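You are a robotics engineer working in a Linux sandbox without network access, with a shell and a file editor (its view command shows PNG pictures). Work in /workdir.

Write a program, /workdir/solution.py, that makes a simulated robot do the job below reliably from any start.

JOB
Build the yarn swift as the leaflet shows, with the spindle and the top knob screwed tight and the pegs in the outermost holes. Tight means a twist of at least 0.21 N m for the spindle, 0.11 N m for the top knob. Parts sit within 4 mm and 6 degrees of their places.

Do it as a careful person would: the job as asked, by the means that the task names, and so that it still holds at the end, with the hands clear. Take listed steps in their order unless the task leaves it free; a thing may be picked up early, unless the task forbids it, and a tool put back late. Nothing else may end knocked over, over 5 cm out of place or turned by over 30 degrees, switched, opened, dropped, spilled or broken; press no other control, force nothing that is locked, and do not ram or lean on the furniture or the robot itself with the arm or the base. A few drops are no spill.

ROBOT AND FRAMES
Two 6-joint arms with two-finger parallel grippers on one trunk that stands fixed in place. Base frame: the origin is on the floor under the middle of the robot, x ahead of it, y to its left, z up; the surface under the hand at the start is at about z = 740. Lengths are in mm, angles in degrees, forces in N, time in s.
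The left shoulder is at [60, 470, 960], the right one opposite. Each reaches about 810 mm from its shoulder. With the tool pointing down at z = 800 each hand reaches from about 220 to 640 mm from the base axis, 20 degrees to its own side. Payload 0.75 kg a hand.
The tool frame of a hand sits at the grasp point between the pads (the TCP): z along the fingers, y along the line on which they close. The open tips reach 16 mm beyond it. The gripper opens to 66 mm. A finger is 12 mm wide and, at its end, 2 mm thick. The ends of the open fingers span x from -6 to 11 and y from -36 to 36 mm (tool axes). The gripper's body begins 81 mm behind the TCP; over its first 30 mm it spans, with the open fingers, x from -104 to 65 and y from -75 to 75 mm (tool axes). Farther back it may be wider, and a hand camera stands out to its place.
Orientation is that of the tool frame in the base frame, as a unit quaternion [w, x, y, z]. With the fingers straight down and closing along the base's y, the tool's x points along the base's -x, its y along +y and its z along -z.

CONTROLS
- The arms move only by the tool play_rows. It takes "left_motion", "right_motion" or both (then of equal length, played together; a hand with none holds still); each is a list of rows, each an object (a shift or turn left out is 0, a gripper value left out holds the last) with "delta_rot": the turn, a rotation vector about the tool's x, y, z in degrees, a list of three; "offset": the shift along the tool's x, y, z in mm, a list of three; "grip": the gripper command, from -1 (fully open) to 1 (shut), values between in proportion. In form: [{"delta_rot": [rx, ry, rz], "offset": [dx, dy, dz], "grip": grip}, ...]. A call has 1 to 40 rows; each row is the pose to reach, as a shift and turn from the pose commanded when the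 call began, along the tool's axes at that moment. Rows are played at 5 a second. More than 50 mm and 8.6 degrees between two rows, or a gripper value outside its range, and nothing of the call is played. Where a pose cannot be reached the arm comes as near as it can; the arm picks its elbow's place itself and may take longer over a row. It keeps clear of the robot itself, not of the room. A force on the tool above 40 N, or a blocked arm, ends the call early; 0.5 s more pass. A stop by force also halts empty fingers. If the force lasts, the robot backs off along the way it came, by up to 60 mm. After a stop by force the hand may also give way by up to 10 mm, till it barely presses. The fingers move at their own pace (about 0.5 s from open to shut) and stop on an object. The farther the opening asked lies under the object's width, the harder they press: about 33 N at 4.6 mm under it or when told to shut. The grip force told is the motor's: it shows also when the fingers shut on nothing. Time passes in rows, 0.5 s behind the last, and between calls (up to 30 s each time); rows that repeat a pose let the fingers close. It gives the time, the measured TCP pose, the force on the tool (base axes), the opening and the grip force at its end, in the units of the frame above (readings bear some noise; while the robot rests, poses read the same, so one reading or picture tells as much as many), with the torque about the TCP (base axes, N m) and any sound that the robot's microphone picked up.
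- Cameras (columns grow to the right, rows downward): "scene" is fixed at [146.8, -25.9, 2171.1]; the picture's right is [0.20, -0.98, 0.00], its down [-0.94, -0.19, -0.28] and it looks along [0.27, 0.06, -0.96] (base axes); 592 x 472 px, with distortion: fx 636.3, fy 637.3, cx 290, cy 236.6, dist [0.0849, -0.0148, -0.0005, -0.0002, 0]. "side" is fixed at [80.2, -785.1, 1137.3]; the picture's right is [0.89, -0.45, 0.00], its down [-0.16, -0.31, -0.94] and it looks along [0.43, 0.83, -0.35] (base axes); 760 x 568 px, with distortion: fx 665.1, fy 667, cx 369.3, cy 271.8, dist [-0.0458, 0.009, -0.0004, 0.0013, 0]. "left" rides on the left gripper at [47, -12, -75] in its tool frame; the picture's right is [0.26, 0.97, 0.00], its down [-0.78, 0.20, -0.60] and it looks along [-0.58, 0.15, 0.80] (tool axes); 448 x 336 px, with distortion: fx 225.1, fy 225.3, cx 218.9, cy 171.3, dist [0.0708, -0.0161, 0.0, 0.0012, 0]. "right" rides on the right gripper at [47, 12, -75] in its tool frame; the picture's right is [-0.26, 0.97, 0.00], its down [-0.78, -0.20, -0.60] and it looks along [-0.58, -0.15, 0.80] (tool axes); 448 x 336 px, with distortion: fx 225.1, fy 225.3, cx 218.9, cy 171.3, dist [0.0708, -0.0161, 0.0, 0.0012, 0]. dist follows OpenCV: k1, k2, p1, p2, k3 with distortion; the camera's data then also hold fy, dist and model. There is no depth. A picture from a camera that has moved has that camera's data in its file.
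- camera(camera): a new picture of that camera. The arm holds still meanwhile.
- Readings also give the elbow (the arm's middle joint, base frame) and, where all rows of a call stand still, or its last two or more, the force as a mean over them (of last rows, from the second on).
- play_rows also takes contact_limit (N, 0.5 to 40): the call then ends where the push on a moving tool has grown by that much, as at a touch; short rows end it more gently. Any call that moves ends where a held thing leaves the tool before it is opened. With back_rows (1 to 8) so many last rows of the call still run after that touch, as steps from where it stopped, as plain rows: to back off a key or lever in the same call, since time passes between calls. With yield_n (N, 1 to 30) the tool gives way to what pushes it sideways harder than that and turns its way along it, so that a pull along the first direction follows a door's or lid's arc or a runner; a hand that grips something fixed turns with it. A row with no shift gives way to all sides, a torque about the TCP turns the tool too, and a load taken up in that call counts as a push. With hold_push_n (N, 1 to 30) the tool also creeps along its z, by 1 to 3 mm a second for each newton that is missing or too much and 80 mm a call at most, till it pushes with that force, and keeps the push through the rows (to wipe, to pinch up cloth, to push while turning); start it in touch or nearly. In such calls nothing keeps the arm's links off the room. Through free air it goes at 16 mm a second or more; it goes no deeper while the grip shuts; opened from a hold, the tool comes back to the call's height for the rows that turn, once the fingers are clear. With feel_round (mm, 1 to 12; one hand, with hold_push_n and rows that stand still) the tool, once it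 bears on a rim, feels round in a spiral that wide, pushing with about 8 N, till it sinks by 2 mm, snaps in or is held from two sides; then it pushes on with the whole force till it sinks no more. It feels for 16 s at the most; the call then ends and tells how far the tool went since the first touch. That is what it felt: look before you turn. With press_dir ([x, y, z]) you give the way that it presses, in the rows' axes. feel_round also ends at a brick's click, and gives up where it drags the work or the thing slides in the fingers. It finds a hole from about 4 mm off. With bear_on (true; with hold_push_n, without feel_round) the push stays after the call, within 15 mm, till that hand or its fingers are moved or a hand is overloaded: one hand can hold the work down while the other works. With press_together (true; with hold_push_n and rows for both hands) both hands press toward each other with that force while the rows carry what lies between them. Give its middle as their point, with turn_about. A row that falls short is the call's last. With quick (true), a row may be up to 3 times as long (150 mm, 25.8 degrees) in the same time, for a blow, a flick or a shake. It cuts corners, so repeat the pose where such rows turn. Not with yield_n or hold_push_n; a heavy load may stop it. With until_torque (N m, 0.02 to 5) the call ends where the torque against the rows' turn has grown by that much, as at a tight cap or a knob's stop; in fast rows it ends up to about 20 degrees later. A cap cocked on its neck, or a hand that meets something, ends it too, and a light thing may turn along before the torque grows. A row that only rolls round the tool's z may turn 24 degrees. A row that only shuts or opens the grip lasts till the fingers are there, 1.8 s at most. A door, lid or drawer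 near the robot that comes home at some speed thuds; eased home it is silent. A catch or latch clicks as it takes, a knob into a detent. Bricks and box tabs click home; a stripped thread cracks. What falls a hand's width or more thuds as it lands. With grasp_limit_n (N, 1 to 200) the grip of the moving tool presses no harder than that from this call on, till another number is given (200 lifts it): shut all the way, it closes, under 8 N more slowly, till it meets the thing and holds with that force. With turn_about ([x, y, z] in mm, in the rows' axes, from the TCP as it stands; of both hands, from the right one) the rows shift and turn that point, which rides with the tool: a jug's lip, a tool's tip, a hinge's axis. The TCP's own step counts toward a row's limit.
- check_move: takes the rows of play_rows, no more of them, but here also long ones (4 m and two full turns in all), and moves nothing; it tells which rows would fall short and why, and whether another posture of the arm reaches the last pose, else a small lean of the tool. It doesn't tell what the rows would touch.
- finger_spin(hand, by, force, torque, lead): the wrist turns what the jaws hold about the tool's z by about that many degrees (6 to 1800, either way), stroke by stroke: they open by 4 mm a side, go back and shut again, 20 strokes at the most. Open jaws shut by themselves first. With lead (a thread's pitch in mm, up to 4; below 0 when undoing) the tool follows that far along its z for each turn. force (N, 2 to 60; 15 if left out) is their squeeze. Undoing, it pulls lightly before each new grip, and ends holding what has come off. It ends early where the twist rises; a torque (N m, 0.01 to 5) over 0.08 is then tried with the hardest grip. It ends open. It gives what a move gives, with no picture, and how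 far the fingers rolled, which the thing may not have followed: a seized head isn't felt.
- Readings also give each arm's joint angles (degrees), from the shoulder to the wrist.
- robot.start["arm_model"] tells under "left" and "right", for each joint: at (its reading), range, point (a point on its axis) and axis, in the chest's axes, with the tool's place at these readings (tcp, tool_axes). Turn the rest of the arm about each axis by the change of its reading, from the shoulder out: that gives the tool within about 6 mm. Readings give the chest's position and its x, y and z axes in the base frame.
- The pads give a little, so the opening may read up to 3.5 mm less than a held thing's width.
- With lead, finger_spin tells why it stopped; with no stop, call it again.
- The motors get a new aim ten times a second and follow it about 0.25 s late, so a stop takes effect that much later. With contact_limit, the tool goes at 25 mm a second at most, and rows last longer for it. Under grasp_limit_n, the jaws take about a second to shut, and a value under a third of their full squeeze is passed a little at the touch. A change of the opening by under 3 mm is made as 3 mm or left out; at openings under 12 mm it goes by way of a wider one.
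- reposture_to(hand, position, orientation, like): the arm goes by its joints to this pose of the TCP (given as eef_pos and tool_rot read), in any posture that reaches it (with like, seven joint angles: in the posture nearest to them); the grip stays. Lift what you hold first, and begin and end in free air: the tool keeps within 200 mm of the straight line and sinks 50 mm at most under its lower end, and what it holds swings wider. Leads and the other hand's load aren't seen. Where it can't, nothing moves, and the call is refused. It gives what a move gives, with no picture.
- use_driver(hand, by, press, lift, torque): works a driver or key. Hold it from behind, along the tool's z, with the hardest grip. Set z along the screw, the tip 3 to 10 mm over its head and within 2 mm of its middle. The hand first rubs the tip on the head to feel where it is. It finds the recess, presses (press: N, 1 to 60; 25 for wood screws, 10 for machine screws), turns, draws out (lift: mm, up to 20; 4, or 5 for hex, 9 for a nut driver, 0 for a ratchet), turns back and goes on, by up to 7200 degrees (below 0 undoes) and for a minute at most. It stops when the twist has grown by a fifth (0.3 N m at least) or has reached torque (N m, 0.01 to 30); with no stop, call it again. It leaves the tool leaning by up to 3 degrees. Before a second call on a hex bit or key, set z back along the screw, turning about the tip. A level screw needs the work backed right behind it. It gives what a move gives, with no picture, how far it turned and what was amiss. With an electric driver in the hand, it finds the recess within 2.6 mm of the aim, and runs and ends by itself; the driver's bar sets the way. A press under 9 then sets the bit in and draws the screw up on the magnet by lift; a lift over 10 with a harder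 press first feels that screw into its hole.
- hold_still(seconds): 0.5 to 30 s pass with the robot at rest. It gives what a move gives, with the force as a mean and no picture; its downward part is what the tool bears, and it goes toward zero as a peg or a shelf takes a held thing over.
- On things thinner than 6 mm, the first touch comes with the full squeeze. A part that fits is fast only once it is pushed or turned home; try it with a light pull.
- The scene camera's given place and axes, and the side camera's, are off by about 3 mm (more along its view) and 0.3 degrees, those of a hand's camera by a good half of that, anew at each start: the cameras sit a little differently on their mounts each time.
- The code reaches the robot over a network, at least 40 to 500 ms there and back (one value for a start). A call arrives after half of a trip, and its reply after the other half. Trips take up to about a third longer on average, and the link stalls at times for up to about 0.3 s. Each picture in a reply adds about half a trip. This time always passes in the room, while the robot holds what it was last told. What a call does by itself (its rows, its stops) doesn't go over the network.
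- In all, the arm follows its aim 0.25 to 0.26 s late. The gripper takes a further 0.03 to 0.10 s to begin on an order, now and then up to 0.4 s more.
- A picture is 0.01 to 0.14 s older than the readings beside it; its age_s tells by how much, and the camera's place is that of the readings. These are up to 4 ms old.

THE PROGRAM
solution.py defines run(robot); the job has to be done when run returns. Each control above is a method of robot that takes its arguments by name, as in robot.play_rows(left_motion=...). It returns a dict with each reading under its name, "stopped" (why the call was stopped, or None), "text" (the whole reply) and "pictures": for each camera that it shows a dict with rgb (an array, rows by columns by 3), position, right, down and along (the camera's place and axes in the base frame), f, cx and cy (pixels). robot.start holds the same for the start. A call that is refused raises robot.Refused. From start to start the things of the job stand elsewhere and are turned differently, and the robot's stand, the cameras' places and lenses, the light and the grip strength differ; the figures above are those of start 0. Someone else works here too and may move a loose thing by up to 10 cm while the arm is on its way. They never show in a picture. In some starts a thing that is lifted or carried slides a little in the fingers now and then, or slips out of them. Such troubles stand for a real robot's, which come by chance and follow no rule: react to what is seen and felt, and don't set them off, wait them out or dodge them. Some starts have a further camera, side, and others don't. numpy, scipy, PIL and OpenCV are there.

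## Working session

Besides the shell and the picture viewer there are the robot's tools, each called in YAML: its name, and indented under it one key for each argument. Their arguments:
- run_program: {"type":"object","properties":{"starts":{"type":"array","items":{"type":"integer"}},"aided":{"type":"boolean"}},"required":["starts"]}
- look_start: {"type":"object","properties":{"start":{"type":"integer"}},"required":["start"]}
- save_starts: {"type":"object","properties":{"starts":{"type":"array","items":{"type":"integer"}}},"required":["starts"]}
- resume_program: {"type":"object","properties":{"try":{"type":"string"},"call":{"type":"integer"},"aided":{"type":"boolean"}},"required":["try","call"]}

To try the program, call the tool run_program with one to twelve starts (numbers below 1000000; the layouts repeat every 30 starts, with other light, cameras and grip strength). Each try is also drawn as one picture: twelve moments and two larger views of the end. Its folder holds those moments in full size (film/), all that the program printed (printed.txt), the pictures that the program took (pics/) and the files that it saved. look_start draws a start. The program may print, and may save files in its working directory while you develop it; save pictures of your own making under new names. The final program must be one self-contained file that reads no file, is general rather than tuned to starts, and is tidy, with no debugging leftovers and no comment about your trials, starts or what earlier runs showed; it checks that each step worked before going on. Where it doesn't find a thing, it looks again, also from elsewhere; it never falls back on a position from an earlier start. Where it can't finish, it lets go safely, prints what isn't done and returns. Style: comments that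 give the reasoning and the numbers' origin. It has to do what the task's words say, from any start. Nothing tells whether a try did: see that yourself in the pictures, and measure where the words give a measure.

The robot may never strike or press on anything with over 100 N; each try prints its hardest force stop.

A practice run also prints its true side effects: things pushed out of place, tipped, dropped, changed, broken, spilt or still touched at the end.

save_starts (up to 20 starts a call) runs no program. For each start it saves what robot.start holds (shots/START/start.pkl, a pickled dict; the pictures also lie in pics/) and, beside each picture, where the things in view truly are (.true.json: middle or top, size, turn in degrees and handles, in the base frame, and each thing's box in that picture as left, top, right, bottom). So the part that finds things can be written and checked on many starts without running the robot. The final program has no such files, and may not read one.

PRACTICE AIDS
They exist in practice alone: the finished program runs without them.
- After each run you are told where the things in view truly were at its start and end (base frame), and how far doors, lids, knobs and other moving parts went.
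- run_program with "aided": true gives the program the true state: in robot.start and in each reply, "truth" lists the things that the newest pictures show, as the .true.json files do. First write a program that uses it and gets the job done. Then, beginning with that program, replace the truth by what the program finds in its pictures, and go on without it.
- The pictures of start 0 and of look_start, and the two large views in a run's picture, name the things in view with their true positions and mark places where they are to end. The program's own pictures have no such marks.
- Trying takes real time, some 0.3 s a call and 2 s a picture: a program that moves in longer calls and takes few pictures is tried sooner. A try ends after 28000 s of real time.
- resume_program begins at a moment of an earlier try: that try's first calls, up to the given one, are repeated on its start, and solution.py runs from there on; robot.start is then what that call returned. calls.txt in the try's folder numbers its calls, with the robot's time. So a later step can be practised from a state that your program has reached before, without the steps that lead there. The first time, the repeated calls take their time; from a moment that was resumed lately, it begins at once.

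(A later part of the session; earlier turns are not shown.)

View /workdir/runs/060_start340/film.png

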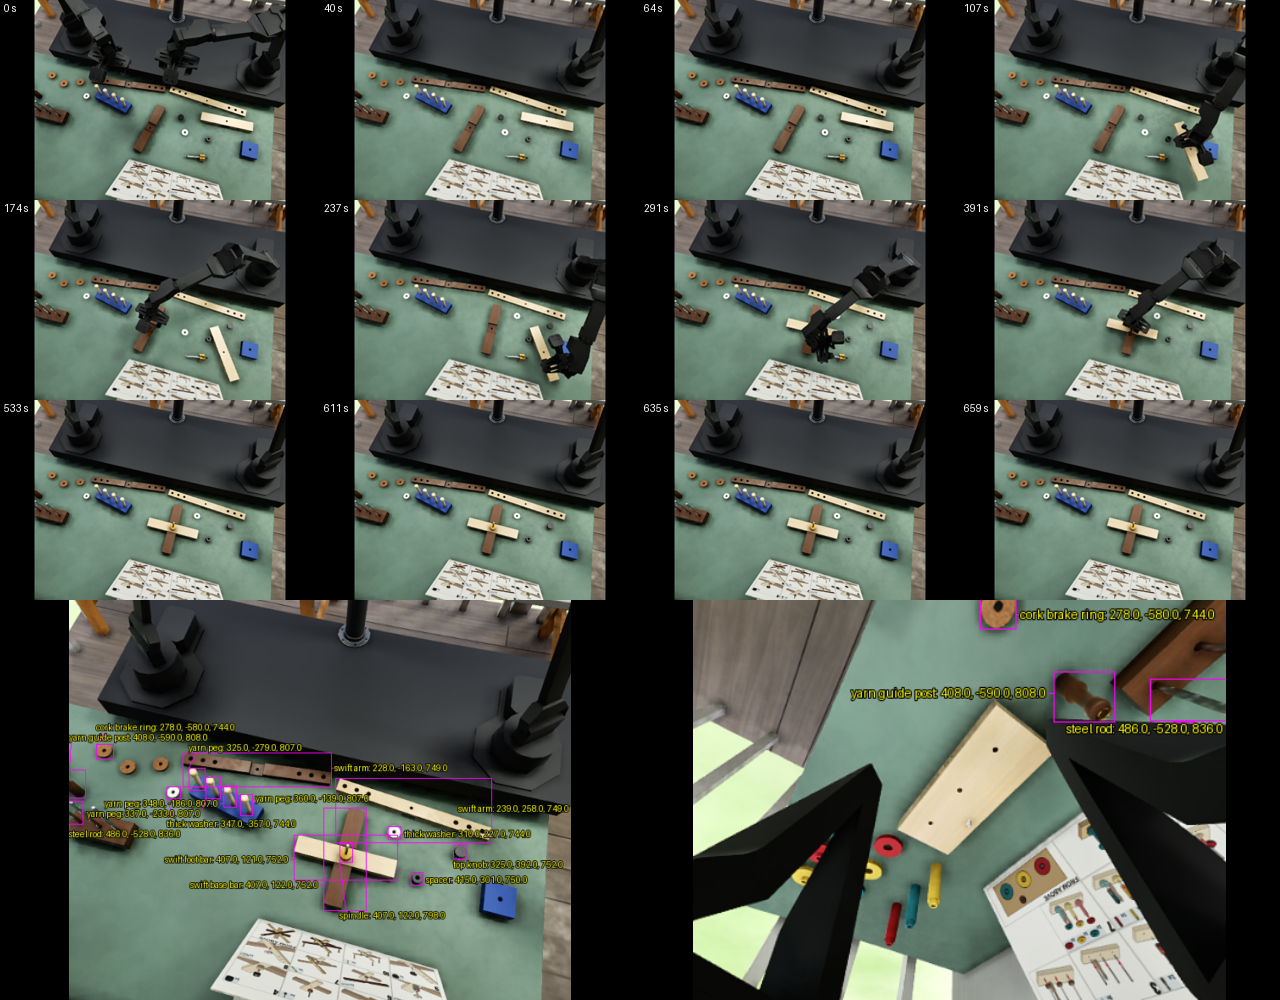

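View /workdir/runs/060_start343/film.png

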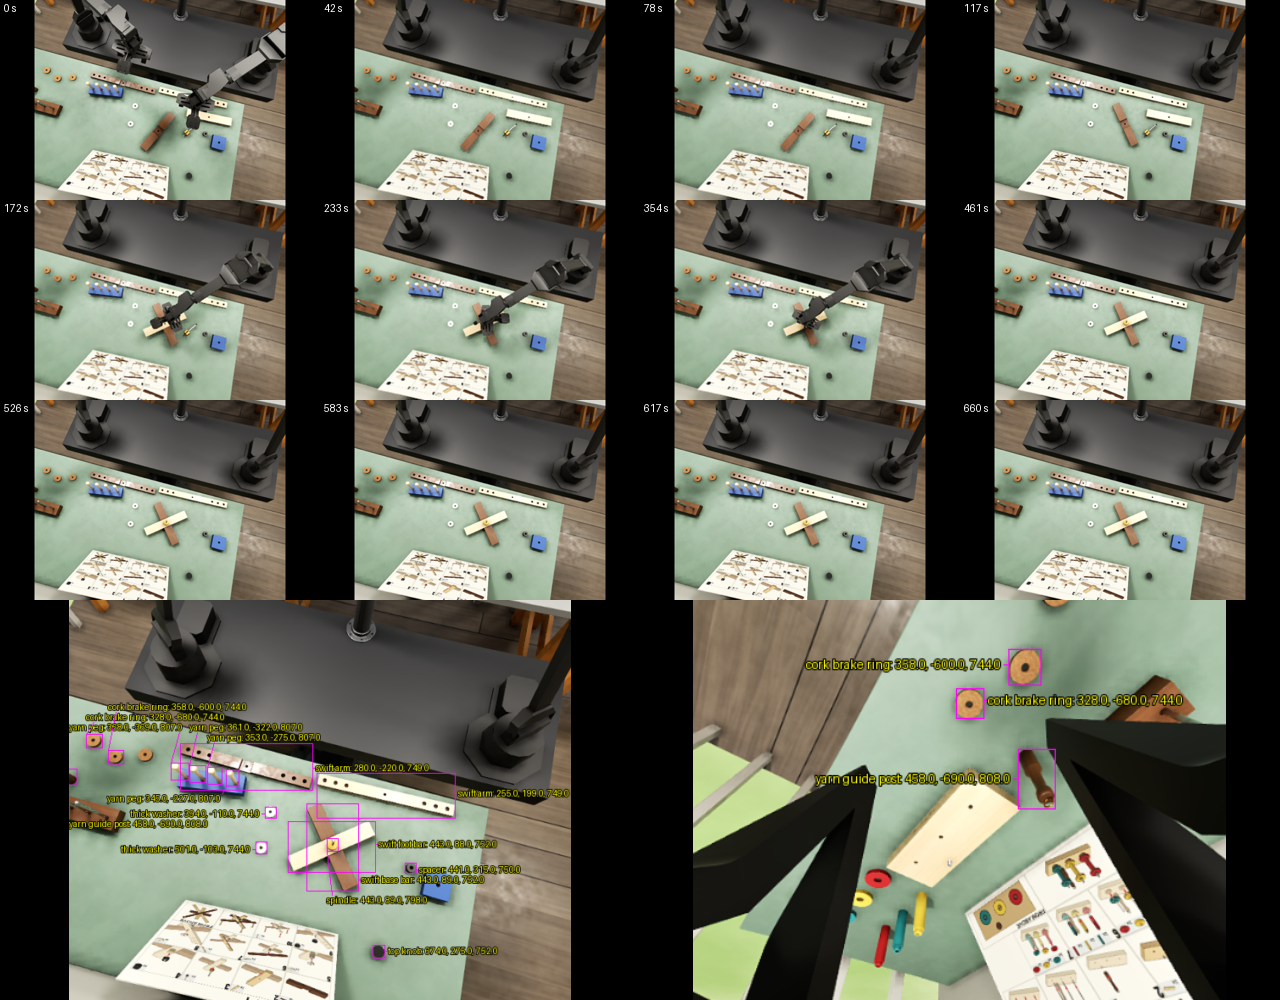

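```bash
cd /workdir && cat src/h_hands.py
```

```text
# ---------------------------------------------------------------- taking up and setting down

# By how many degrees a part may pivot in the jaws from one picture to the next, where that is less than
# for a bar: a small one has no lever, and a peg hangs from its head.
PIVOT = {"washer": 0, "spacer": 0, "knob": 0, "peg": 0.5}


class Hands(Table):
    """Taking parts up and setting them down."""
    reserved = []                          # the floor that the swift needs

    def spots(self, thing, near, besides):
        """Free resting poses for a part, the roomiest of those near a place first, and no two much alike."""
        floor = Floor(self, self.standing([thing]) + self.reserved + list(besides))
        places = np.array([(x, y, TABLE_Z) for x in np.arange(self.low[0], self.high[0], 15)
                           for y in np.arange(self.low[1], self.high[1], 15)])
        rest, period = ATTITUDES[thing.kind][0]
        yaws = np.arange(0, period, 15 if thing.kind in BARS else 30)
        room = np.array([floor.room(places, footprint(thing.items(spin(yaw) @ rest))) for yaw in yaws])
        cost = (1 - np.minimum(room, 45) / 45) ** 2 + np.linalg.norm((places - near)[:, :2], axis=1) / 400
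        cost[room < 15] = np.inf
        while cost.min() < np.inf:
            k, i = np.unravel_index(cost.argmin(), cost.shape)
            yield cost[k, i], pose(places[i]) @ spin(yaws[k]) @ rest
            cost[k, np.linalg.norm(places - places[i], axis=1) < 50] = np.inf

    def relay(self, start, goal, limit=np.inf, besides=(), enough=0):
        """The best stance on the table, or a good `enough` one, by way of which a part gets to its goal under `limit`."""
        best, near = (limit, None), (start.at[:3, 3] + goal.at[:3, 3]) / 2
        for n, (cost, at) in enumerate(self.spots(start.thing, near, besides)):
            if cost >= best[0] or (best[1] and best[0] < enough) or n > (60 if best[1] or limit < np.inf else 400):
                break
            stance = Stance(self, start.thing, at, besides=besides)
            cost += goal.link(stance, best[0] - cost)[0]
            if cost < best[0]:
                best = min(best, (cost + start.link(stance, best[0] - cost)[0], stance), key=first)
        return best[1]

    def sight(self, arm, thing, least=0.4):
        """Measure a resting part from where the hand is; at `least` that share of its outline has to show."""
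        guesses = []
        if thing.parent:
            thing.root.doubt([2, 2, 0, 0, 0, 1])
            if thing.kind == "peg":
                guesses = self.leanings(thing)
                for way in np.eye(6)[3:5] if thing.touched else ():
                    thing.loosen(2 * way, apply(thing.state, UP * 11))
        else:
            thing.lay(thing.pose, 5)
            # From far, a peg's ends look alike, and of the spindle little shows but its grip. A bar on its side
            # fits well whichever way its notch faces, so both ways are always tried.
            turns = {"peg": [180], "spindle": [180, *range(12, 360, 12)]}.get(thing.kind, [180] * on_side(thing))
            middle = apply(thing.pose, [0, 0, 29.6]) if thing.kind == "spindle" else thing.centre
            guesses = [{thing: nudge(thing.pose, np.r_[0, 0, 0, UP * turn], middle)} for turn in turns]
        view, before = self.view(arm.side), thing.centre
        if self.explain(view, [[thing]], guesses, 16, np.inf if on_side(thing) else 0.75) >= least:
            LOG("sight", thing.kind, thing.centre - before)
            thing.confirmed = True
            return
        if thing.parent is self.part["peg block"] and thing.parent.support < 0.5:
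            self.lose(thing.parent)
        elif not thing.seated:
            self.lose(thing)
            if self.find_near(view, thing, 25):        # it may have rolled or toppled
                return
            thing.refute(before)
        raise Trouble("the %s is not as it was" % thing.kind)

    def confirm(self, thing):
        """From far, a ring or a leaflet's figure may pass for a part. Look at it from a hand, if one gets over it."""
        obstacles, place = Bodies(self.standing()), thing.centre
        for lean, arm in itertools.product((0, 15, -15, 30, 45), sorted(self.arms, key=lambda a: norm(place - a.shoulder))):
            # What is really there may be as tall as any clutter, so the hand stays 220 mm above it.
            aim = backed(tool_pose(place, heading(place - arm.shoulder), lean), 220 / math.cos(math.radians(lean)))
            q = arm.reach(aim, 2)
            if q is not None and self.room(arm, q, FULL_OPENING, [], obstacles, 20) >= 20:
                LOG("confirm", thing.kind, place, arm.side, lean)
                self.park(self.other(arm))
                self.travel(arm, aim, FULL_OPENING)
                self.sight(arm, thing, 0.6)
                return True
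        return False

    def give_up_on(self, thing):
        """No plan works for a part. If that is because something else was taken for it, it is sought anew."""
        if not thing.parent and not thing.confirmed and not self.confirm(thing):
            thing.refute(thing.centre)
            self.lose(thing)
        raise Trouble("no hand can take the %s to its place" % thing.kind)

    def tell_apart(self):
        """From far the spacer and the knob are both black discs: see which of them fits one in a close picture."""
        spacer, knob = self.part["spacer"], self.part["knob"]
        stance = min((Stance(self, thing, thing.pose) for thing in (spacer, knob)), key=Stance.ease)
        key = stance.link(stance)[1]
        if not key:
            raise Trouble("no hand reaches the spacer or the knob")
        self.park(self.other(key[0]))
        self.travel(key[0], backed(stance.hold(key)[1] @ stance.grip(key).tool, 50), FULL_OPENING)
        view, saved = self.view(key[0].side), self.belief.save()
        far = (knob if stance.thing is spacer else spacer).pose
        # The spacer's smooth rim and its bore are the stricter test: on the knob, under half of them fit.
        for here, there in ((spacer, knob), (knob, spacer)):
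            here.lay(stance.at, 5)
            there.lay(far, 5)
            if self.explain(view, [[here]], search=16) > 0.62:
                return
            self.belief.restore(saved)
        self.tried[stance.thing, key[0], id(stance.grip(key))] += 3
        raise Trouble("the spacer and the knob are not told apart")

    def set_jaws(self, arm, opening):
        self.expect_free(self.call("play_rows", **{arm.side + "_motion": [{"grip": grip_for(opening)}]}))

    def between_jaws(self, arm):
        """Whether the opening fits the grip: the pads give by up to 3.5 mm, and a bar held aslant is wider."""
        return -4.5 < arm.opening - arm.grip.width < (7 if arm.grip.rough else 2)

    def shut_on(self, arm, thing, grip):
        arm.grip = grip
        self.set_jaws(arm, 0)
        LOG("shut", thing.kind, arm.opening, grip.width)
        if not self.between_jaws(arm):
            raise Trouble("the %s is not between the jaws" % thing.kind)

    def clasp(self, arm, thing, grip):
        """Shut the jaws on a part, which centres it and, unless it jams aslant, squares it with the pads."""
        self.shut_on(arm, thing, grip)
        held = inverse(arm.pose) @ thing.pose
        if not grip.rough or arm.opening < grip.width + 1:
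            across = (held[:3, 1 + on_side(thing)] if thing.kind in BARS
                      else unit(np.cross(held[:3, 2], np.cross([0, 1, 0], held[:3, 2]))))
            held = nudge(held, np.r_[0, 0, 0, np.degrees(np.cross(across, [0, np.sign(across[1]), 0]))], BITE)
            held[1, 3] = inverse(grip.tool)[1, 3] * on_side(thing)
        arm.origin = thing.parent, thing.state
        arm.tool.attach(arm, arm.pose, np.zeros(6))
        thing.attach(arm.tool, arm.pose @ held, np.array([0.5, 0.5, 0.5, 1, 0.5, 1]) * (1 + 3 * grip.rough))
        arm.held, thing.seated = thing, False
        arm.lag_cov[1:3, 0, 0] += 0.3 ** 2
        # One picture tells no depth; but while the part still rests, its height is known and the rest follows.
        _, along, pivot = self.slips(arm)
        thing.loosen(1.5 * along, BITE)
        thing.loosen(pivot * min(1, PIVOT.get(thing.kind, 1)), BITE)
        self.explain(self.view(arm.side), [[thing]])
        LOG("clasp", apply(thing.state, thing.mid) - apply(held, thing.mid), rotvec(thing.state[:3, :3] @ held[:3, :3].T))

    def slips(self, arm):
        """The motions that the pads leave a held part, in the tool's axes: down, across that, and pivoting."""
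        x, _, z = unit(-arm.pose[2, :3] * [1, 0, 1])
        return np.array([[x, 0, z, 0, 0, 0], [z, 0, -x, 0, 0, 0], [0, 0, 0, 0, 1, 0]])

    def check_load(self, arm, *groups, guesses=(), search=0):
        """Measure the held part and what it is to meet. Its weight may slide it down and pivot a long one."""
        thing = arm.held
        if not self.between_jaws(arm):
            raise Trouble("the %s has left the jaws" % thing.kind)
        down, along, pivot = self.slips(arm)
        thing.doubt([0.2] * 6)
        thing.loosen(2 * down, BITE)
        thing.loosen(pivot * PIVOT.get(thing.kind, 1.5), BITE)
        # Seen nearly end on, a peg looks much the same however it is pivoted, and a guess would win by chance.
        end_on = thing.kind == "peg" and abs(thing.state[:3, 2] @ GAZE) > 0.92
        slides = [5 * down, 10 * down, -5 * down] + [angle * pivot for angle in (7, -7, 14, -14, 22, -22) if not end_on]
        slides += [mm * along for mm in (5, -5, 10, -10)]
        slides = [{thing: nudge(thing.state, slide, BITE)} for slide in slides]
        before = thing.state  # DEV
        if not self.explain(self.view(arm.side), [*groups, [thing]], [*guesses, *slides], search):
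            raise Trouble("the %s or its place is not seen as expected" % thing.kind)
        LOG("in hand", apply(thing.state, thing.mid) - apply(before, thing.mid), rotvec(thing.state[:3, :3] @ before[:3, :3].T))

    def as_planned(self, thing, planned):
        """A part's pose as it is now known, turned like the one that a move was planned for."""
        at = matched(thing, thing.pose, planned)
        if apart(at, planned)[0] > 25 or apart(at, planned)[1] > 15:
            raise Trouble("the %s lies otherwise than was planned for" % thing.kind)
        return at

    def reach_for(self, arm, thing, turned, grip):
        """Bring the open jaws round a part, looking twice on the way in."""
        def aim():
            return self.as_planned(thing, turned) @ grip.tool

        self.tried[thing, arm, id(grip)] += not thing.seated
        self.park(self.other(arm))
        self.travel(arm, backed(aim(), 60), grip.opening)
        self.sight(arm, thing, 0.6)            # what was mistaken from far may still fit by half
        self.glide(arm, backed(aim(), 25))
        self.sight(arm, thing)
        thing.touched = True
        self.glide(arm, aim(), 8, 1.0)

    def work_free(self, arm):
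        """A bar that has swung in the jaws may have an end under the deck's edge: shift it till its way up is clear."""
        obstacles = Bodies(self.standing())

        def room(shift):
            q = arm.reach(pose(shift) @ arm.pose)
            way_up = [] if q is None else [arm.lifted(q, arm.place[2] + rise) for rise in (0, 25, 50, 75)]
            return min((self.room(arm, q, arm.opening, arm.load(), obstacles, 15, False) for q in way_up), default=-np.inf)

        now = room(np.zeros(3))
        if arm.held.kind in BARS and not arm.origin[0] and now < 1:
            steps = [bearing(angle) * mm + UP * 5 for mm in (12, 25, 40) for angle in range(0, 360, 45)]
            then, step = max(((room(step), step) for step in steps if room(step / 2) > now), key=first, default=(now, None))
            LOG("work free", now, then, step)
            if then > now + 3:
                self.glide(arm, pose(step) @ arm.pose, 6, free=False)

    def pick(self, stance, key):
        arm, thing, turned = key[0], stance.thing, stance.hold(key)[1]
        self.reach_for(arm, thing, turned, stance.grip(key))
        thing.state = thing.state @ inverse(thing.pose) @ self.as_planned(thing, turned)
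        self.clasp(arm, thing, stance.grip(key))
        self.work_free(arm)
        self.glide(arm, raised(arm.pose, stance.rise), 10)
        self.check_load(arm)
        self.work_free(arm)

    def carry(self, arm, T, height):
        """The tool's pose that has the held part `height` above T."""
        return raised(T, height) @ inverse(arm.held.state)

    def miss(self, arm, T):
        return (arm.pose @ arm.held.state)[:3, 3] - T[:3, 3]

    def release(self, arm, parent, T, sigma):
        thing = arm.held
        self.set_jaws(arm, arm.opening + 9)
        arm.held = None
        thing.attach(parent, T, sigma)
        self.withdraw(arm, backed(arm.pose, 45))

    def landing(self, arm, goal):
        """The tool's pose that has the held part at rest on the table.

        If the part has pivoted too far for the arm to make up for, the table is left to pivot it back.
        """
        tools = [between(self.carry(arm, goal, 0), goal @ arm.grip.tool, share) for share in (0, 0.5, 1)]
        return next((T for T in tools if all(arm.reach(raised(T, z), -2) is not None for z in (-3, 40))), tools[0])

    def set_down(self, arm, goal, look=True, falls_to=None):
        thing = arm.held
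        self.travel(arm, raised(self.landing(arm, goal), 40))
        if look:
            with contextlib.suppress(Trouble):     # seen or not, it is safest on the table
                self.check_load(arm)
        tool = self.landing(arm, goal)
        self.glide(arm, raised(tool, 6), 10, 1.5)
        self.glide(arm, raised(tool, -2.5), 3, free=False)
        LOG("down", self.miss(arm, goal))
        self.release(arm, None, goal if falls_to is None else falls_to, [2, 2, 0.05, 0.02, 0.02, 1.5])
        self.sight(arm, thing)

    def turned_to_suit(self, arm, at, held):
        """The like of `at` to which the hand most easily brings its part, if that lies in it at `held`; or None."""
        stance = Stance(self, arm.held, at)
        tools = [(T @ inverse(held), T) for T in stance.copies]
        cost, T = min(((stance.slant(tool) + stance.strain(arm, tool, arm.opening + 9), T) for tool, T in tools), key=first)
        return T if cost < np.inf else None

    def put_back(self, arm):
        """Set the held part down on the table: where it came from or, if the hand no longer reaches there, elsewhere."""
        thing, (parent, state) = arm.held, arm.origin
        spots = [at for _, at in itertools.islice(self.spots(thing, arm.place, ()), 100)]
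        on_end = [pose([*apply(at, thing.mid)[:2], TABLE_Z]) for at in spots if thing.kind == "peg"]
        # A part that has pivoted too far is set down as it was gripped: the table pivots it back.
        for held, at in itertools.product((thing.state, inverse(arm.grip.tool)), [state] * (not parent) + spots + on_end):
            goal = self.turned_to_suit(arm, at, held)
            if goal is not None:
                thing.state = held
                return self.set_down(arm, goal, False)
        raise Trouble("there is nowhere to put the %s down" % thing.kind)

    def leave(self, arm):
        """The last resort: lower the held part where it is, till the table or something else bears it, and let go."""
        thing = arm.held
        drop = Bodies(thing.items(arm.pose @ inverse(arm.grip.tool))).low[:, 2].min() - TABLE_Z
        aims = (raised(arm.pose, -mm) for mm in np.arange(5, drop + 5, 5))
        path = list(itertools.takewhile(lambda q: q is not None, map(arm.reach, aims)))
        self.follow(arm, path or [arm.joints], free=False, contact_limit=15)
        self.lose(thing)
        self.release(arm, None, thing.pose, np.zeros(6))

    def resting_stance(self, thing):
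        """A part where it is. One that is on the swift has to be lifted off the spindle."""
        on_swift = thing.parent and thing.root is self.base
        return Stance(self, thing, thing.pose, max(40, on_swift and TABLE_Z + ROD_TOP + 15 - thing.place[2] or 0))

    def shift(self, start, stance):
        key = start.link(stance)[1]
        LOG("shift", start.thing.kind, key[0].side, lean(start.hold(key)[1] @ start.grip(key).tool), start.grip(key)[1:], stance.at[:3, 3])
        self.pick(start, key)
        self.set_down(key[0], stance.hold(key)[1])

    def drag_plan(self, bar):
        """The best way to slide a bar sideways to where it can be gripped: the hand, its pose on the bar, the bar's end."""
        here, top, options = Stance(self, bar, bar.pose), bar.solids[2].corners[:, 2].max(), []
        for distance in () if on_side(bar) else (20, -20, 30, -30, 45, -45):
            there = Stance(self, bar, bar.pose @ pose([0, distance, 0]))
            way = (between(bar.pose, there.at, share) for share in (0.5, 1, 1.1))
            room = min(Bodies(bar.items(T)).gap(here.obstacles, 20) for T in way)
            price = there.ease() + 1 - room / 20 if room > 5 else np.inf
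            for arm, yaw, pitch in itertools.product(self.arms, (90, -90), LEANS[:5]) if price < np.inf else ():
                # The tips' lowest edge goes on the middle hole, whose rim it hooks.
                tool = tool_pose([0, 0, top], yaw, pitch) @ pose([-PAD_X - TIP_HALF * np.sign(pitch), 0, -TIP_Z])
                cost = sum(here.slant(T @ tool) + here.strain(arm, T @ tool, 0) for T in (bar.pose, there.at))
                options.append((price + cost, arm, tool, distance))
        cost, *plan = min(options, key=first, default=(np.inf,))
        return plan if cost < np.inf else None

    def free_bar(self, bar):
        """If the jaws can't straddle a bar, as along the deck's edge, draw it out with the shut fingertips on its top."""
        plan = bar.kind in BARS and not bar.parent and self.resting_stance(bar).ease() == np.inf and self.drag_plan(bar)
        if plan:
            arm, tool, distance = plan
            LOG("drag", bar.kind, arm.side, lean(tool), distance)
            self.park(self.other(arm))
            self.set_jaws(arm, 0)
            planned = bar.pose
            self.travel(arm, raised(planned @ tool, 40))
            self.sight(arm, bar)
            at = self.as_planned(bar, planned)
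            self.glide(arm, raised(at @ tool, 3), 10, 1.5)
            self.glide(arm, at @ tool, 2, free=False)
            self.press(arm, 7)
            start, end = arm.place, at @ pose([0, distance, 0]) @ tool
            self.expect_free(self.follow(arm, [arm.pressing(q, 7) for q in self.line(arm, end, 4)], free=False))
            LOG("dragged", arm.place - start)
            bar.lay(pose((arm.place - start) * [1, 1, 0]) @ bar.pose, 5)
            self.press(arm, 0)
            self.withdraw(arm, raised(arm.pose, 40))
            self.sight(arm, bar)

    def loose(self):
        return [t for t in self.known() if not t.parent and not t.seated and t.kind in BITES]

    @contextlib.contextmanager
    def without(self, things):
        """Plan as if some known things were gone."""
        for thing in things:
            thing.known = False
        yield
        for thing in things:
            thing.known = True

    def make_room(self, thing, plan):
        """Move aside the first of one or two loose parts without which a plan for another works; false if none helps.

        The plan returns the solids whose place has to stay free, if it works.
        """
        others = sorted((t for t in self.loose() if t is not thing), key=lambda t: t.reach)
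        for gone in itertools.chain(itertools.combinations(others, 1), itertools.combinations(others, 2)):
            with self.without(gone):
                needed = plan()
            starts = [self.resting_stance(other) for other in gone if needed]
            asides = [self.relay(start, start, besides=needed) for start in starts]
            if asides and all(asides):
                self.shift(starts[0], asides[0])
                return True
        return False

    def unblock(self, thing):
        """Where no hand can get at a loose part, move its neighbours away, and draw a bar out."""
        def elbow_room():
            if self.resting_stance(thing).ease() < np.inf or (thing.kind in BARS and self.drag_plan(thing)):
                return [item for way in range(0, 360, 45) for item in thing.items(pose(50 * bearing(way)) @ thing.pose)]

        for _ in range(2):
            if thing.parent or elbow_room() or not self.make_room(thing, elbow_room):
                break
        self.free_bar(thing)

    def fetch(self, goal):
        """Get a part into a hand, in a grip that suits its goal; returns the arm and the goal as it is then turned."""
        def spot():
            stance = self.relay(self.resting_stance(thing), goal)
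            return stance and thing.items(stance.at)

        thing = goal.thing
        for _ in range(6):
            start = self.resting_stance(thing)
            cost, key = start.link(goal)
            stance = self.relay(start, goal, cost - 1.5) if start.effort(goal) < cost else None
            LOG("fetch", thing.kind, cost, key and (key[0].side, lean(start.hold(key)[1] @ start.grip(key).tool), start.grip(key)[1:]))
            if stance:
                self.shift(start, stance)
            elif key:
                self.pick(start, key)
                return key[0], goal.hold(key)[1]
            elif not self.make_room(thing, spot):
                break
        return self.give_up_on(thing)

    def lay_flat(self, bar):
        """Lower a bar that has fallen on its side onto one edge, tipped by 40 degrees; from 29 on it falls flat."""
        self.unblock(bar)
        start, half, best = self.resting_stance(bar), bar.solids[2].corners[:, 1].max(), (np.inf, None)
        for cost, flat in itertools.islice(self.spots(bar, bar.centre, ()), 100):
            cost += Stance(self, bar, flat).ease() if cost < best[0] else 0
            for side in (1, -1) if cost < best[0] else ():
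                edge = np.array([0, side * half, 0])
                tipped = Stance(self, bar, flat @ nudge(STILL, np.r_[0, 0, 0, -50 * side, 0, 0], edge))
                price, key = start.link(tipped, best[0] - cost)
                best = min(best, (cost + price, key, tipped, flat), key=first)
        if not best[1]:
            raise Trouble("no hand can lay the %s flat" % bar.kind)
        _, key, tipped, flat = best
        LOG("lay flat", bar.kind, best[0], key[0].side, flat[:3, 3], heading(flat[:, 0]))
        self.pick(start, key)
        self.set_down(key[0], tipped.hold(key)[1], falls_to=flat)
        if on_side(bar):
            raise Trouble("the %s still lies on its side" % bar.kind)
```

```bash
cd /workdir && cat src/f_survey.py
```

```text
# ---------------------------------------------------------------- finding the parts

def resting(kind, turn):
    """A shape turned by a rotation vector and set down with its middle over the origin."""
    corners = np.vstack([solid.corners for solid in SHAPES[kind]]) @ rot(turn).T
    return pose(-(corners.min(0) + corners.max(0) * [1, 1, 0]) / [2, 2, 1], rot(turn))


# How each kind may rest, the usual way first, and after how many degrees of yaw it looks the same again.
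ATTITUDES = {kind: [(STILL, 180), (resting(kind, [90, 0, 0]), 360)] for kind in BARS}
ATTITUDES.update({"peg block": [(STILL, 180)], "spindle block": [(STILL, 90)], "washer": [(STILL, 1)],
                  "knob": [(STILL, 1), (resting("knob", [0, 90, 0]), 360), (resting("knob", [0, 180, 0]), 1)],
                  "spacer": [(STILL, 1), (resting("spacer", [0, 90, 0]), 180)],
                  "spindle": [(resting("spindle", [0, 90, 0]), 360)], "peg": [(resting("peg", [0, 88, 0]), 360)]})
TALL_TILE, SUNK_TILE = (box((-45, 45), (-45, 45), zs, TABLE, False) for zs in ((0, 190), (-60, -50)))
PEG_PLAY = [0.4, 0.4, 0.1, 0.5, 0.5, 0]        # how well a peg's place in its hole is known
# Views from a hand high over the table: the arm's swing toward the middle, the distance out, the hand's
# turn and its lean. They differ enough to tell the arm's errors apart.
OUTLOOKS = ((35, 300, 0, 0), (50, 380, 55, 0), (60, 450, -65, 0), (40, 470, 130, 10),
            (20, 350, 45, -15), (65, 340, -20, 15), (45, 400, 0, -20))


def on_side(thing):
    return thing.kind in BARS and tilt(thing.pose) > 45


def support(things):
    """The share of some things' outlines that the last fit found; a few points alone prove nothing."""
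    return sum(thing.seen for thing in things) / max(8, sum(thing.expected for thing in things))


class Table(Cell):
    """The cell with its parts, and the ways to find them."""

    def __init__(self, robot):
        super().__init__(robot)
        # Large things come first: what is found hides its place from the later searches.
        kinds = ("peg block", "spindle block", "light arm", "dark arm", "foot bar", "base bar",
                 "spindle", "washer", "washer", "spacer", "knob", "peg", "peg", "peg", "peg")
        self.things = [Thing(self.belief, kind) for kind in kinds]
        self.part = {thing.kind: thing for thing in self.things}
        self.washers, self.pegs = ([t for t in self.things if t.kind == kind] for kind in ("washer", "peg"))
        self.base, self.dark = self.part["base bar"], self.part["dark arm"]
        self.low = self.high = None

    def family(self, thing):
        """A thing and all that is set on it."""
        return [thing] + [kin for t in self.things if t.parent is thing for kin in self.family(t)]

    def hidden(self, view, but=()):
        return self.screens(view) + [item for thing in self.known() if thing not in but for item in thing.items()]

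    def measure_table(self, view):
        """The extent of the green top, as far as the picture shows it."""
        plan = Plan(view, (100, -1000), (1200, 1000), self.screens(view), 5)
        # The near edge may lie in the shadow of the robot's stand, or in the sun.
        top = np.maximum(view.chance([TABLE], [WHITE, BLACK]), sunlit(view.rgb))
        green, seen = plan.layer(is_green(view.colour, 50) * top, 0)
        # Its edges run along the base's axes: a row or column of the plan is on it if a sixth of it is green.
        # Far to the sides, a lawn seen through a window may be green too.
        ahead = np.abs(plan.cells[0, :, 1]) < 550
        rows = np.nonzero((green.sum(1) > seen.sum(1) / 6 + 3) & (green @ ahead > 5))[0]
        columns = np.nonzero(green[rows].sum(0) > seen[rows].sum(0) / 6 + 3)[0]
        if not len(rows) or not len(columns):
            raise Trouble("the table is not seen")
        self.low, self.high = plan.cells[rows[0], columns[0]], plan.cells[rows[-1], columns[-1]]

    def find_leaflets(self, view):
        """A leaflet is a white patch, wider than any bar; the long side of it that faces the robot is its lower edge."""
        self.leaflets = []
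        plan = Plan(view, self.low, self.high, self.hidden(view), 3)
        for patch in plan.patches(view.chance([WHITE, LIGHT], [TABLE]) * ~sunlit(view.rgb), 110 ** 2, 5):
            corners = cv2.approxPolyDP(cv2.convexHull(patch), 8, True)[:, 0].astype(float)
            sides = [sorted(side, key=lambda p: p[1]) for side in zip(corners, np.roll(corners, 1, 0))]
            sides = [(a, b) for a, b in sides if b[1] - a[1] > max(60, 2 * abs(b[0] - a[0]))]
            if sides and min(cv2.minAreaRect(patch)[1]) > 60:
                a, b = min(sides, key=lambda side: side[0][0] + side[1][0] - 0.5 * norm(side[1] - side[0]))
                wedge = Solid([(x, y, z) for x, z in LEAFLET for y in (-12, norm(b - a) + 12)], WHITE, False)
                self.leaflets.append((wedge, pose([*a, TABLE_Z]) @ spin(heading(b - a) - 90)))

    def find_clutter(self, view):
        """Whatever else is on the table. One picture tells no height: anything but a small ring counts as tall."""
        plan, self.clutter = Plan(view, self.low + 8, self.high - 8, self.hidden(view), 3), []
        foreign = view.chance([DARK, LIGHT, WHITE, BRASS, BLUE], [TABLE, BLACK]) * ~sunlit(view.rgb)
        for patch in plan.patches(foreign, 22 ** 2):
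            size = cv2.minAreaRect(patch)[1]
            if min(size) > 15:
                height = 190 if max(size) > 52 else 20
                corners = [(x, y, TABLE_Z + z) for x, y in cv2.boxPoints(cv2.minAreaRect(patch)) for z in (0, height)]
                self.clutter.append((Solid(corners, TABLE, False), STILL))
        # So does what lies outside the picture. Only beside a part may a hand pass over it; even there, a tile
        # under the table's top keeps the floor from being used.
        plan = Plan(view, self.low, self.high + 60, [], 60)
        parts = Bodies([item for thing in self.known() for item in thing.items()])
        for x, y in plan.cells[plan.layer(view.grey, 0)[1] < 0.5]:
            at = pose([x, y, TABLE_Z])
            if min(norm(at[:3, 3] - arm.shoulder) for arm in self.arms) < 850:
                self.clutter.append((TALL_TILE if Bodies([(TALL_TILE, at)]).gap(parts, 90) == 90 else SUNK_TILE, at))

    def suppose(self, thing, T):
        """Take a thing, with all that is set on it, to rest at T within 10 mm. The pegs come in their block."""
        thing.lay(T, 10)
        if thing.kind == "peg block":
            for peg, x in zip(self.pegs, BLOCK_PEGS):
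                if peg.parent is thing:
                    peg.attach(thing, T @ pose([x, 0, 8]), PEG_PLAY)
        for kin in self.family(thing):
            kin.known = True

    def find(self, view, thing, attitudes, low=-np.inf, high=np.inf):
        """Search a picture for a thing, by its colour and then its edges, wherever no known thing is."""
        low, high = np.maximum(low, self.low), np.minimum(high, self.high)
        screens = self.hidden(view, self.family(thing))
        plan = Plan(view, low, high, screens, 4.0 if thing.reach > 90 else 2.0)
        best, saved = (0.22, None), self.belief.save()
        notes = []  # DEV
        # A fixed camera shows a thing in so few pixels that chance edges fit nearly half of its outline, and
        # an unusual attitude often as well as the true one. What has misled once is less readily believed.
        far = view.camera in self.cameras.values()
        for rest, period in attitudes:
            # From above, an upright knob's head hides its boss.
            for score, T in plan.search(thing.solids[thing.kind == "knob" and rest is STILL:], rest, period, 10):
                if score > best[0]:
                    self.suppose(thing, T)
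                    self.belief.fit(view, self.family(thing), screens, (6, 4, 3, 3))
                    odds = 0.6 ** (rest is not attitudes[0][0]) * 0.5 ** thing.missed_here * 0.85 ** thing.mistaken
                    odds = odds if far else 1
                    if thing.support > 0.4 + 0.1 * far and not thing.blank:
                        best = max(best, (odds * score * thing.support, self.belief.save()), key=first)
                    notes.append((round(float(score), 2), round(float(thing.support), 2), thing.place[:2].round()))  # DEV
                    self.belief.restore(saved)
        LOG("find", thing.kind, bool(best[1]), notes)
        if best[1]:
            self.belief.restore(best[1])
            thing.confirmed = False
        return thing.known

    def find_twin(self, view, dark, light):
        """Glare makes dark wood pass for light, and shade light for dark. So where only one of two bars of the same
        outline is found, look for a second of its colour; the brighter of them is the light one."""
        if dark.known == light.known:
            return
        (missing, found), saved = sorted((dark, light), key=lambda bar: bar.known), self.belief.save()
        self.suppose(missing, found.pose)
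        self.lose(found)
        # Any wooden block that is cut off by the picture's edge would pass for a bar.
        twice = (self.find(view, found, ATTITUDES[found.kind][:1])
                 and view.shows(view.project(apply(found.pose, [[-found.reach, 0, 0], [found.reach, 0, 0]]))).all())
        poses = sorted((dark.pose, light.pose), key=lambda T: np.median(view.grey[view.mask(dark.items(T)) > 0]))
        self.belief.restore(saved)
        if twice:
            self.suppose(dark, poses[0])
            self.suppose(light, poses[1])
            self.belief.fit(view, [dark, light], self.screens(view), (6, 4, 3, 3))

    def shown(self, view):
        """The known things of which a picture may show something."""
        camera = inverse(view.camera.pose)
        corner = math.atan(norm(view.size / 2 / view.focal)) + 0.1

        def in_view(thing):
            mid = apply(camera, thing.centre)
            return norm(mid) < thing.reach or math.acos(mid[2] / norm(mid)) < corner + math.asin(thing.reach / norm(mid))

        return [thing for thing in self.known() if in_view(thing)]

    def explain(self, view, groups, guesses=(), search=0, enough=0.6):
        """Fit a picture so that it shows each group of things; returns the least support, or 0 with nothing changed.

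        The fit starts from the belief and then from each guess (frames and their states) till it shows
        `enough` of every group's outline. With `search`, the first group may be so many pixels off.
        """
        screens, saved, best = self.screens(view), self.belief.save(), (-np.inf, 0, None)
        for guess in [{}, *guesses]:
            for frame, state in guess.items():
                frame.state = state
            things = list(dict.fromkeys(self.shown(view) + sum(groups, [])))
            self.belief.fit(view, things, screens, (7, 5, 3, 3), groups[0], search)
            least = min(map(support, groups))
            # A lone bar's long edges fit anywhere along it.
            if any(len(group) == 1 and group[0].blank for group in groups):
                least = 0
            LOG("explain", [(g[0].kind, round(sum(t.seen for t in g)), round(sum(t.expected for t in g)), "blank" * int(g[0].blank)) for g in groups])
            # A guess has to do clearly better than the belief.
            evidence = sum(thing.seen - 0.3 * thing.expected for group in groups for thing in group) - 5 * bool(guess)
            best = max(best, (evidence, least * (least > 0.4), self.belief.save()), key=first)
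            self.belief.restore(saved)
            if best[1] >= enough:
                break
        self.belief.restore(best[2] if best[1] else saved)
        SHOW(view, things, screens)
        return best[1]

    def outlooks(self, arm):
        """Pictures of the table from a hand, one after another."""
        inward = -np.sign(arm.shoulder[1])
        self.park(self.other(arm))
        for swing, out, turn, lean in OUTLOOKS:
            place = arm.shoulder + bearing(inward * swing) * out + UP * 50
            self.travel(arm, tool_pose(place, inward * (swing + turn), lean), FULL_OPENING)
            yield self.view(arm.side)

    def calibrate(self, arm):
        """Learn an arm's errors from its camera's pictures of the things that the scene camera has placed."""
        good = 0
        for view in self.outlooks(arm):
            things, screens, saved = self.shown(view), self.screens(view), self.belief.save()
            # Six degrees of error are 24 px, and a roll moves the picture's corners as much again.
            for roll in (0, -4, 4) if good == 0 else (0,):
                arm.state[5] += roll
                self.belief.fit(view, things, screens, (14, 10, 7, 5, 3, 3), things, 36 if good < 2 else 16)
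                LOG("calibrate", arm.side, roll, round(sum(t.seen for t in things)), round(sum(t.expected for t in things)), arm.state[:9])
                if sum(thing.seen for thing in things) > 40 and support(things) > 0.55:
                    good += 1
                    for thing in things:
                        thing.confirmed |= thing.expected > 8 and thing.support > 0.6
                    break
                self.belief.restore(saved)
            SHOW(view, things, screens)
            if good == 4:
                break
        if good < 2:
            raise Trouble("the %s hand's camera does not show the parts as expected" % arm.side)

    def overview(self):
        for arm in self.arms:
            self.park(arm)
        return self.view("scene")

    def survey(self):
        view = self.overview()
        self.measure_table(view)
        for peg in self.pegs:
            peg.parent = self.part["peg block"]
        for thing in self.things:
            if thing.kind == "spindle":
                self.find_twin(view, self.dark, self.part["light arm"])
                self.find_twin(view, self.base, self.part["foot bar"])
                self.find_leaflets(view)       # before the small parts, which its figures could pass for
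            if not thing.known and not thing.parent:
                self.find(view, thing, ATTITUDES[thing.kind][:1])
        self.find_clutter(view)
        SHOW(view, self.known(), self.screens(view))
        for arm in (self.right, self.left):
            self.calibrate(arm)

    def lose(self, thing):
        """A thing is not where it was thought to be."""
        thing.attach(None, thing.pose, np.zeros(6))
        thing.seated = thing.seated and len(self.family(thing)) > 1
        thing.tight = False
        for kin in self.family(thing):
            kin.known = False

    def upper_cross(self):
        """The bars that show best where the swift's axis is, the lower of them first."""
        return [t for t in self.family(self.dark if self.dark.seated else self.base) if t.kind in BARS]

    def turned(self, frame, most, step):
        """Guesses in which a frame is turned about its own axis, the smallest turns first."""
        return [{frame: frame.state @ spin(sign * a)} for a in range(step, most + 1, step) for sign in (1, -1)]

    def leanings(self, peg):
        """Guesses in which a peg leans by the 5 degrees that the play in the block's holes allows."""
        middle = apply(peg.state, UP * 11)
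        upright = pose(middle - UP * 11) @ spin(heading(peg.state[:, 0]))
        return [{peg: nudge(upright, np.r_[0, 0, 0, 5 * bearing(angle)], middle)} for angle in range(0, 360, 45)]

    def free_holes(self):
        """The poses that a peg would have in the empty holes of the block."""
        block = self.part["peg block"]
        return [block.pose @ pose([x, 0, 8]) for x in BLOCK_PEGS
                if block.known and all(abs(peg.state[0, 3] - x) > 10 for peg in self.pegs if peg.parent is block)]

    def find_in_block(self, view, peg):
        for hole in self.free_holes():
            peg.attach(self.part["peg block"], hole, PEG_PLAY)
            peg.known = True
            if self.explain(view, [[peg]], self.leanings(peg)) > 0.6:
                return True
            self.lose(peg)
        return False

    def find_swift(self, view):
        """Follow the swift, which may have been pushed by up to 100 mm (50 px) and whose arms turn freely."""
        cross = self.upper_cross()
        self.base.doubt([60, 60, 0, 0, 0, 5])
        cross[0].doubt([0, 0, 0, 0, 0, 5])
        if not self.explain(view, [cross], self.turned(cross[0], 90, 6), 54):
            raise Trouble("the swift is not seen")
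        if cross[0] is not self.base:
            feet = [self.base, self.part["foot bar"]]
            self.explain(view, [feet, cross], [{self.base: self.base.state @ spin(a), self.dark: spin(-a) @ self.dark.state}
                                               for a in sorted(range(-42, 43, 6), key=abs)])

    def find_near(self, view, thing, distance):
        place, span = thing.centre[:2], thing.reach + distance
        on_table = (place + span > self.low + 20).all() and (place - span < self.high - 20).all()
        return on_table and self.find(view, thing, ATTITUDES[thing.kind], place - span, place + span)

    def refind(self, view, thing):
        """Search near where a thing last was, unless that was a mistake, and then everywhere."""
        trusted = thing.confirmed or not thing.mistaken
        return (thing.kind == "peg" and self.find_in_block(view, thing)
                or trusted and self.find_near(view, thing, 130) or self.find(view, thing, ATTITUDES[thing.kind]))

    def review(self):
        """Check everything against a picture from above, and find again what has been moved or dropped."""
        view = self.overview()
        saved, built = self.belief.save(), self.part["foot bar"].seated
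        places = {thing: thing.centre for thing in self.known() if not thing.parent}
        for thing in places:
            thing.doubt([3, 3, 0, 0, 0, 1])
        self.belief.fit(view, self.known(), self.screens(view), (5, 3, 3))
        SHOW(view, self.known(), self.screens(view))
        LOG("review", [(t.kind, round(t.seen), round(t.expected)) for t in self.known() if t.support < 0.6])
        doubtful = [t for t in self.known() if t.expected > 4 and (t.support < 0.5 or t.blank)]
        nudged = {t: t.state for t, place in places.items() if norm(t.centre - place) > 3 and t not in doubtful}
        LOG("nudged", [(t.kind, t.centre - places[t]) for t in nudged], "blank", [t.kind for t in doubtful if t.blank])
        self.belief.restore(saved)             # the same picture again and again would only feign certainty
        for thing, state in nudged.items():
            thing.state = state
            thing.doubt([2, 2, 0, 0, 0, 1])
        for thing in doubtful:
            if not thing.parent and not (thing is self.base and built):
                self.lose(thing)
        if built and set(doubtful) & set(self.upper_cross()):
            self.find_swift(view)
        for thing in self.things:
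            if not thing.known and not thing.parent:
                self.refind(view, thing)
        self.find_clutter(view)
        return view

    def hole_shows(self, view, peg):
        """Whether a picture has a peg's hole nearly as dark as the empty ones beside it, rather than like the wood."""
        xs = np.sign(peg.seat[0, 3]) * np.array([*PEG_HOLES, 90, 131.5])
        points = [[(x + dx, dy, 18) for dx, dy in ((0, 0), (2, 0), (-2, 0), (0, 2), (0, -2))] for x in xs]
        grey = sample(view.grey, view.project(apply(peg.parent.pose, points))).mean(1)
        return grey[2] < 0.7 * grey[:2].min() + 0.3 * grey[3:].min()

    def seek(self, thing):
        """Look from elsewhere for a thing that the scene camera does not show."""
        sides = (self.view(name) for name in self.cameras if name != "scene")
        for view in itertools.chain(sides, *map(self.outlooks, self.arms)):
            self.belief.fit(view, self.shown(view), self.screens(view), (7, 5, 3, 3))
            if self.refind(view, thing):
                return self.find_clutter(self.overview())      # till now it has counted as clutter
        raise Trouble("the %s is nowhere to be seen" % thing.kind)
```

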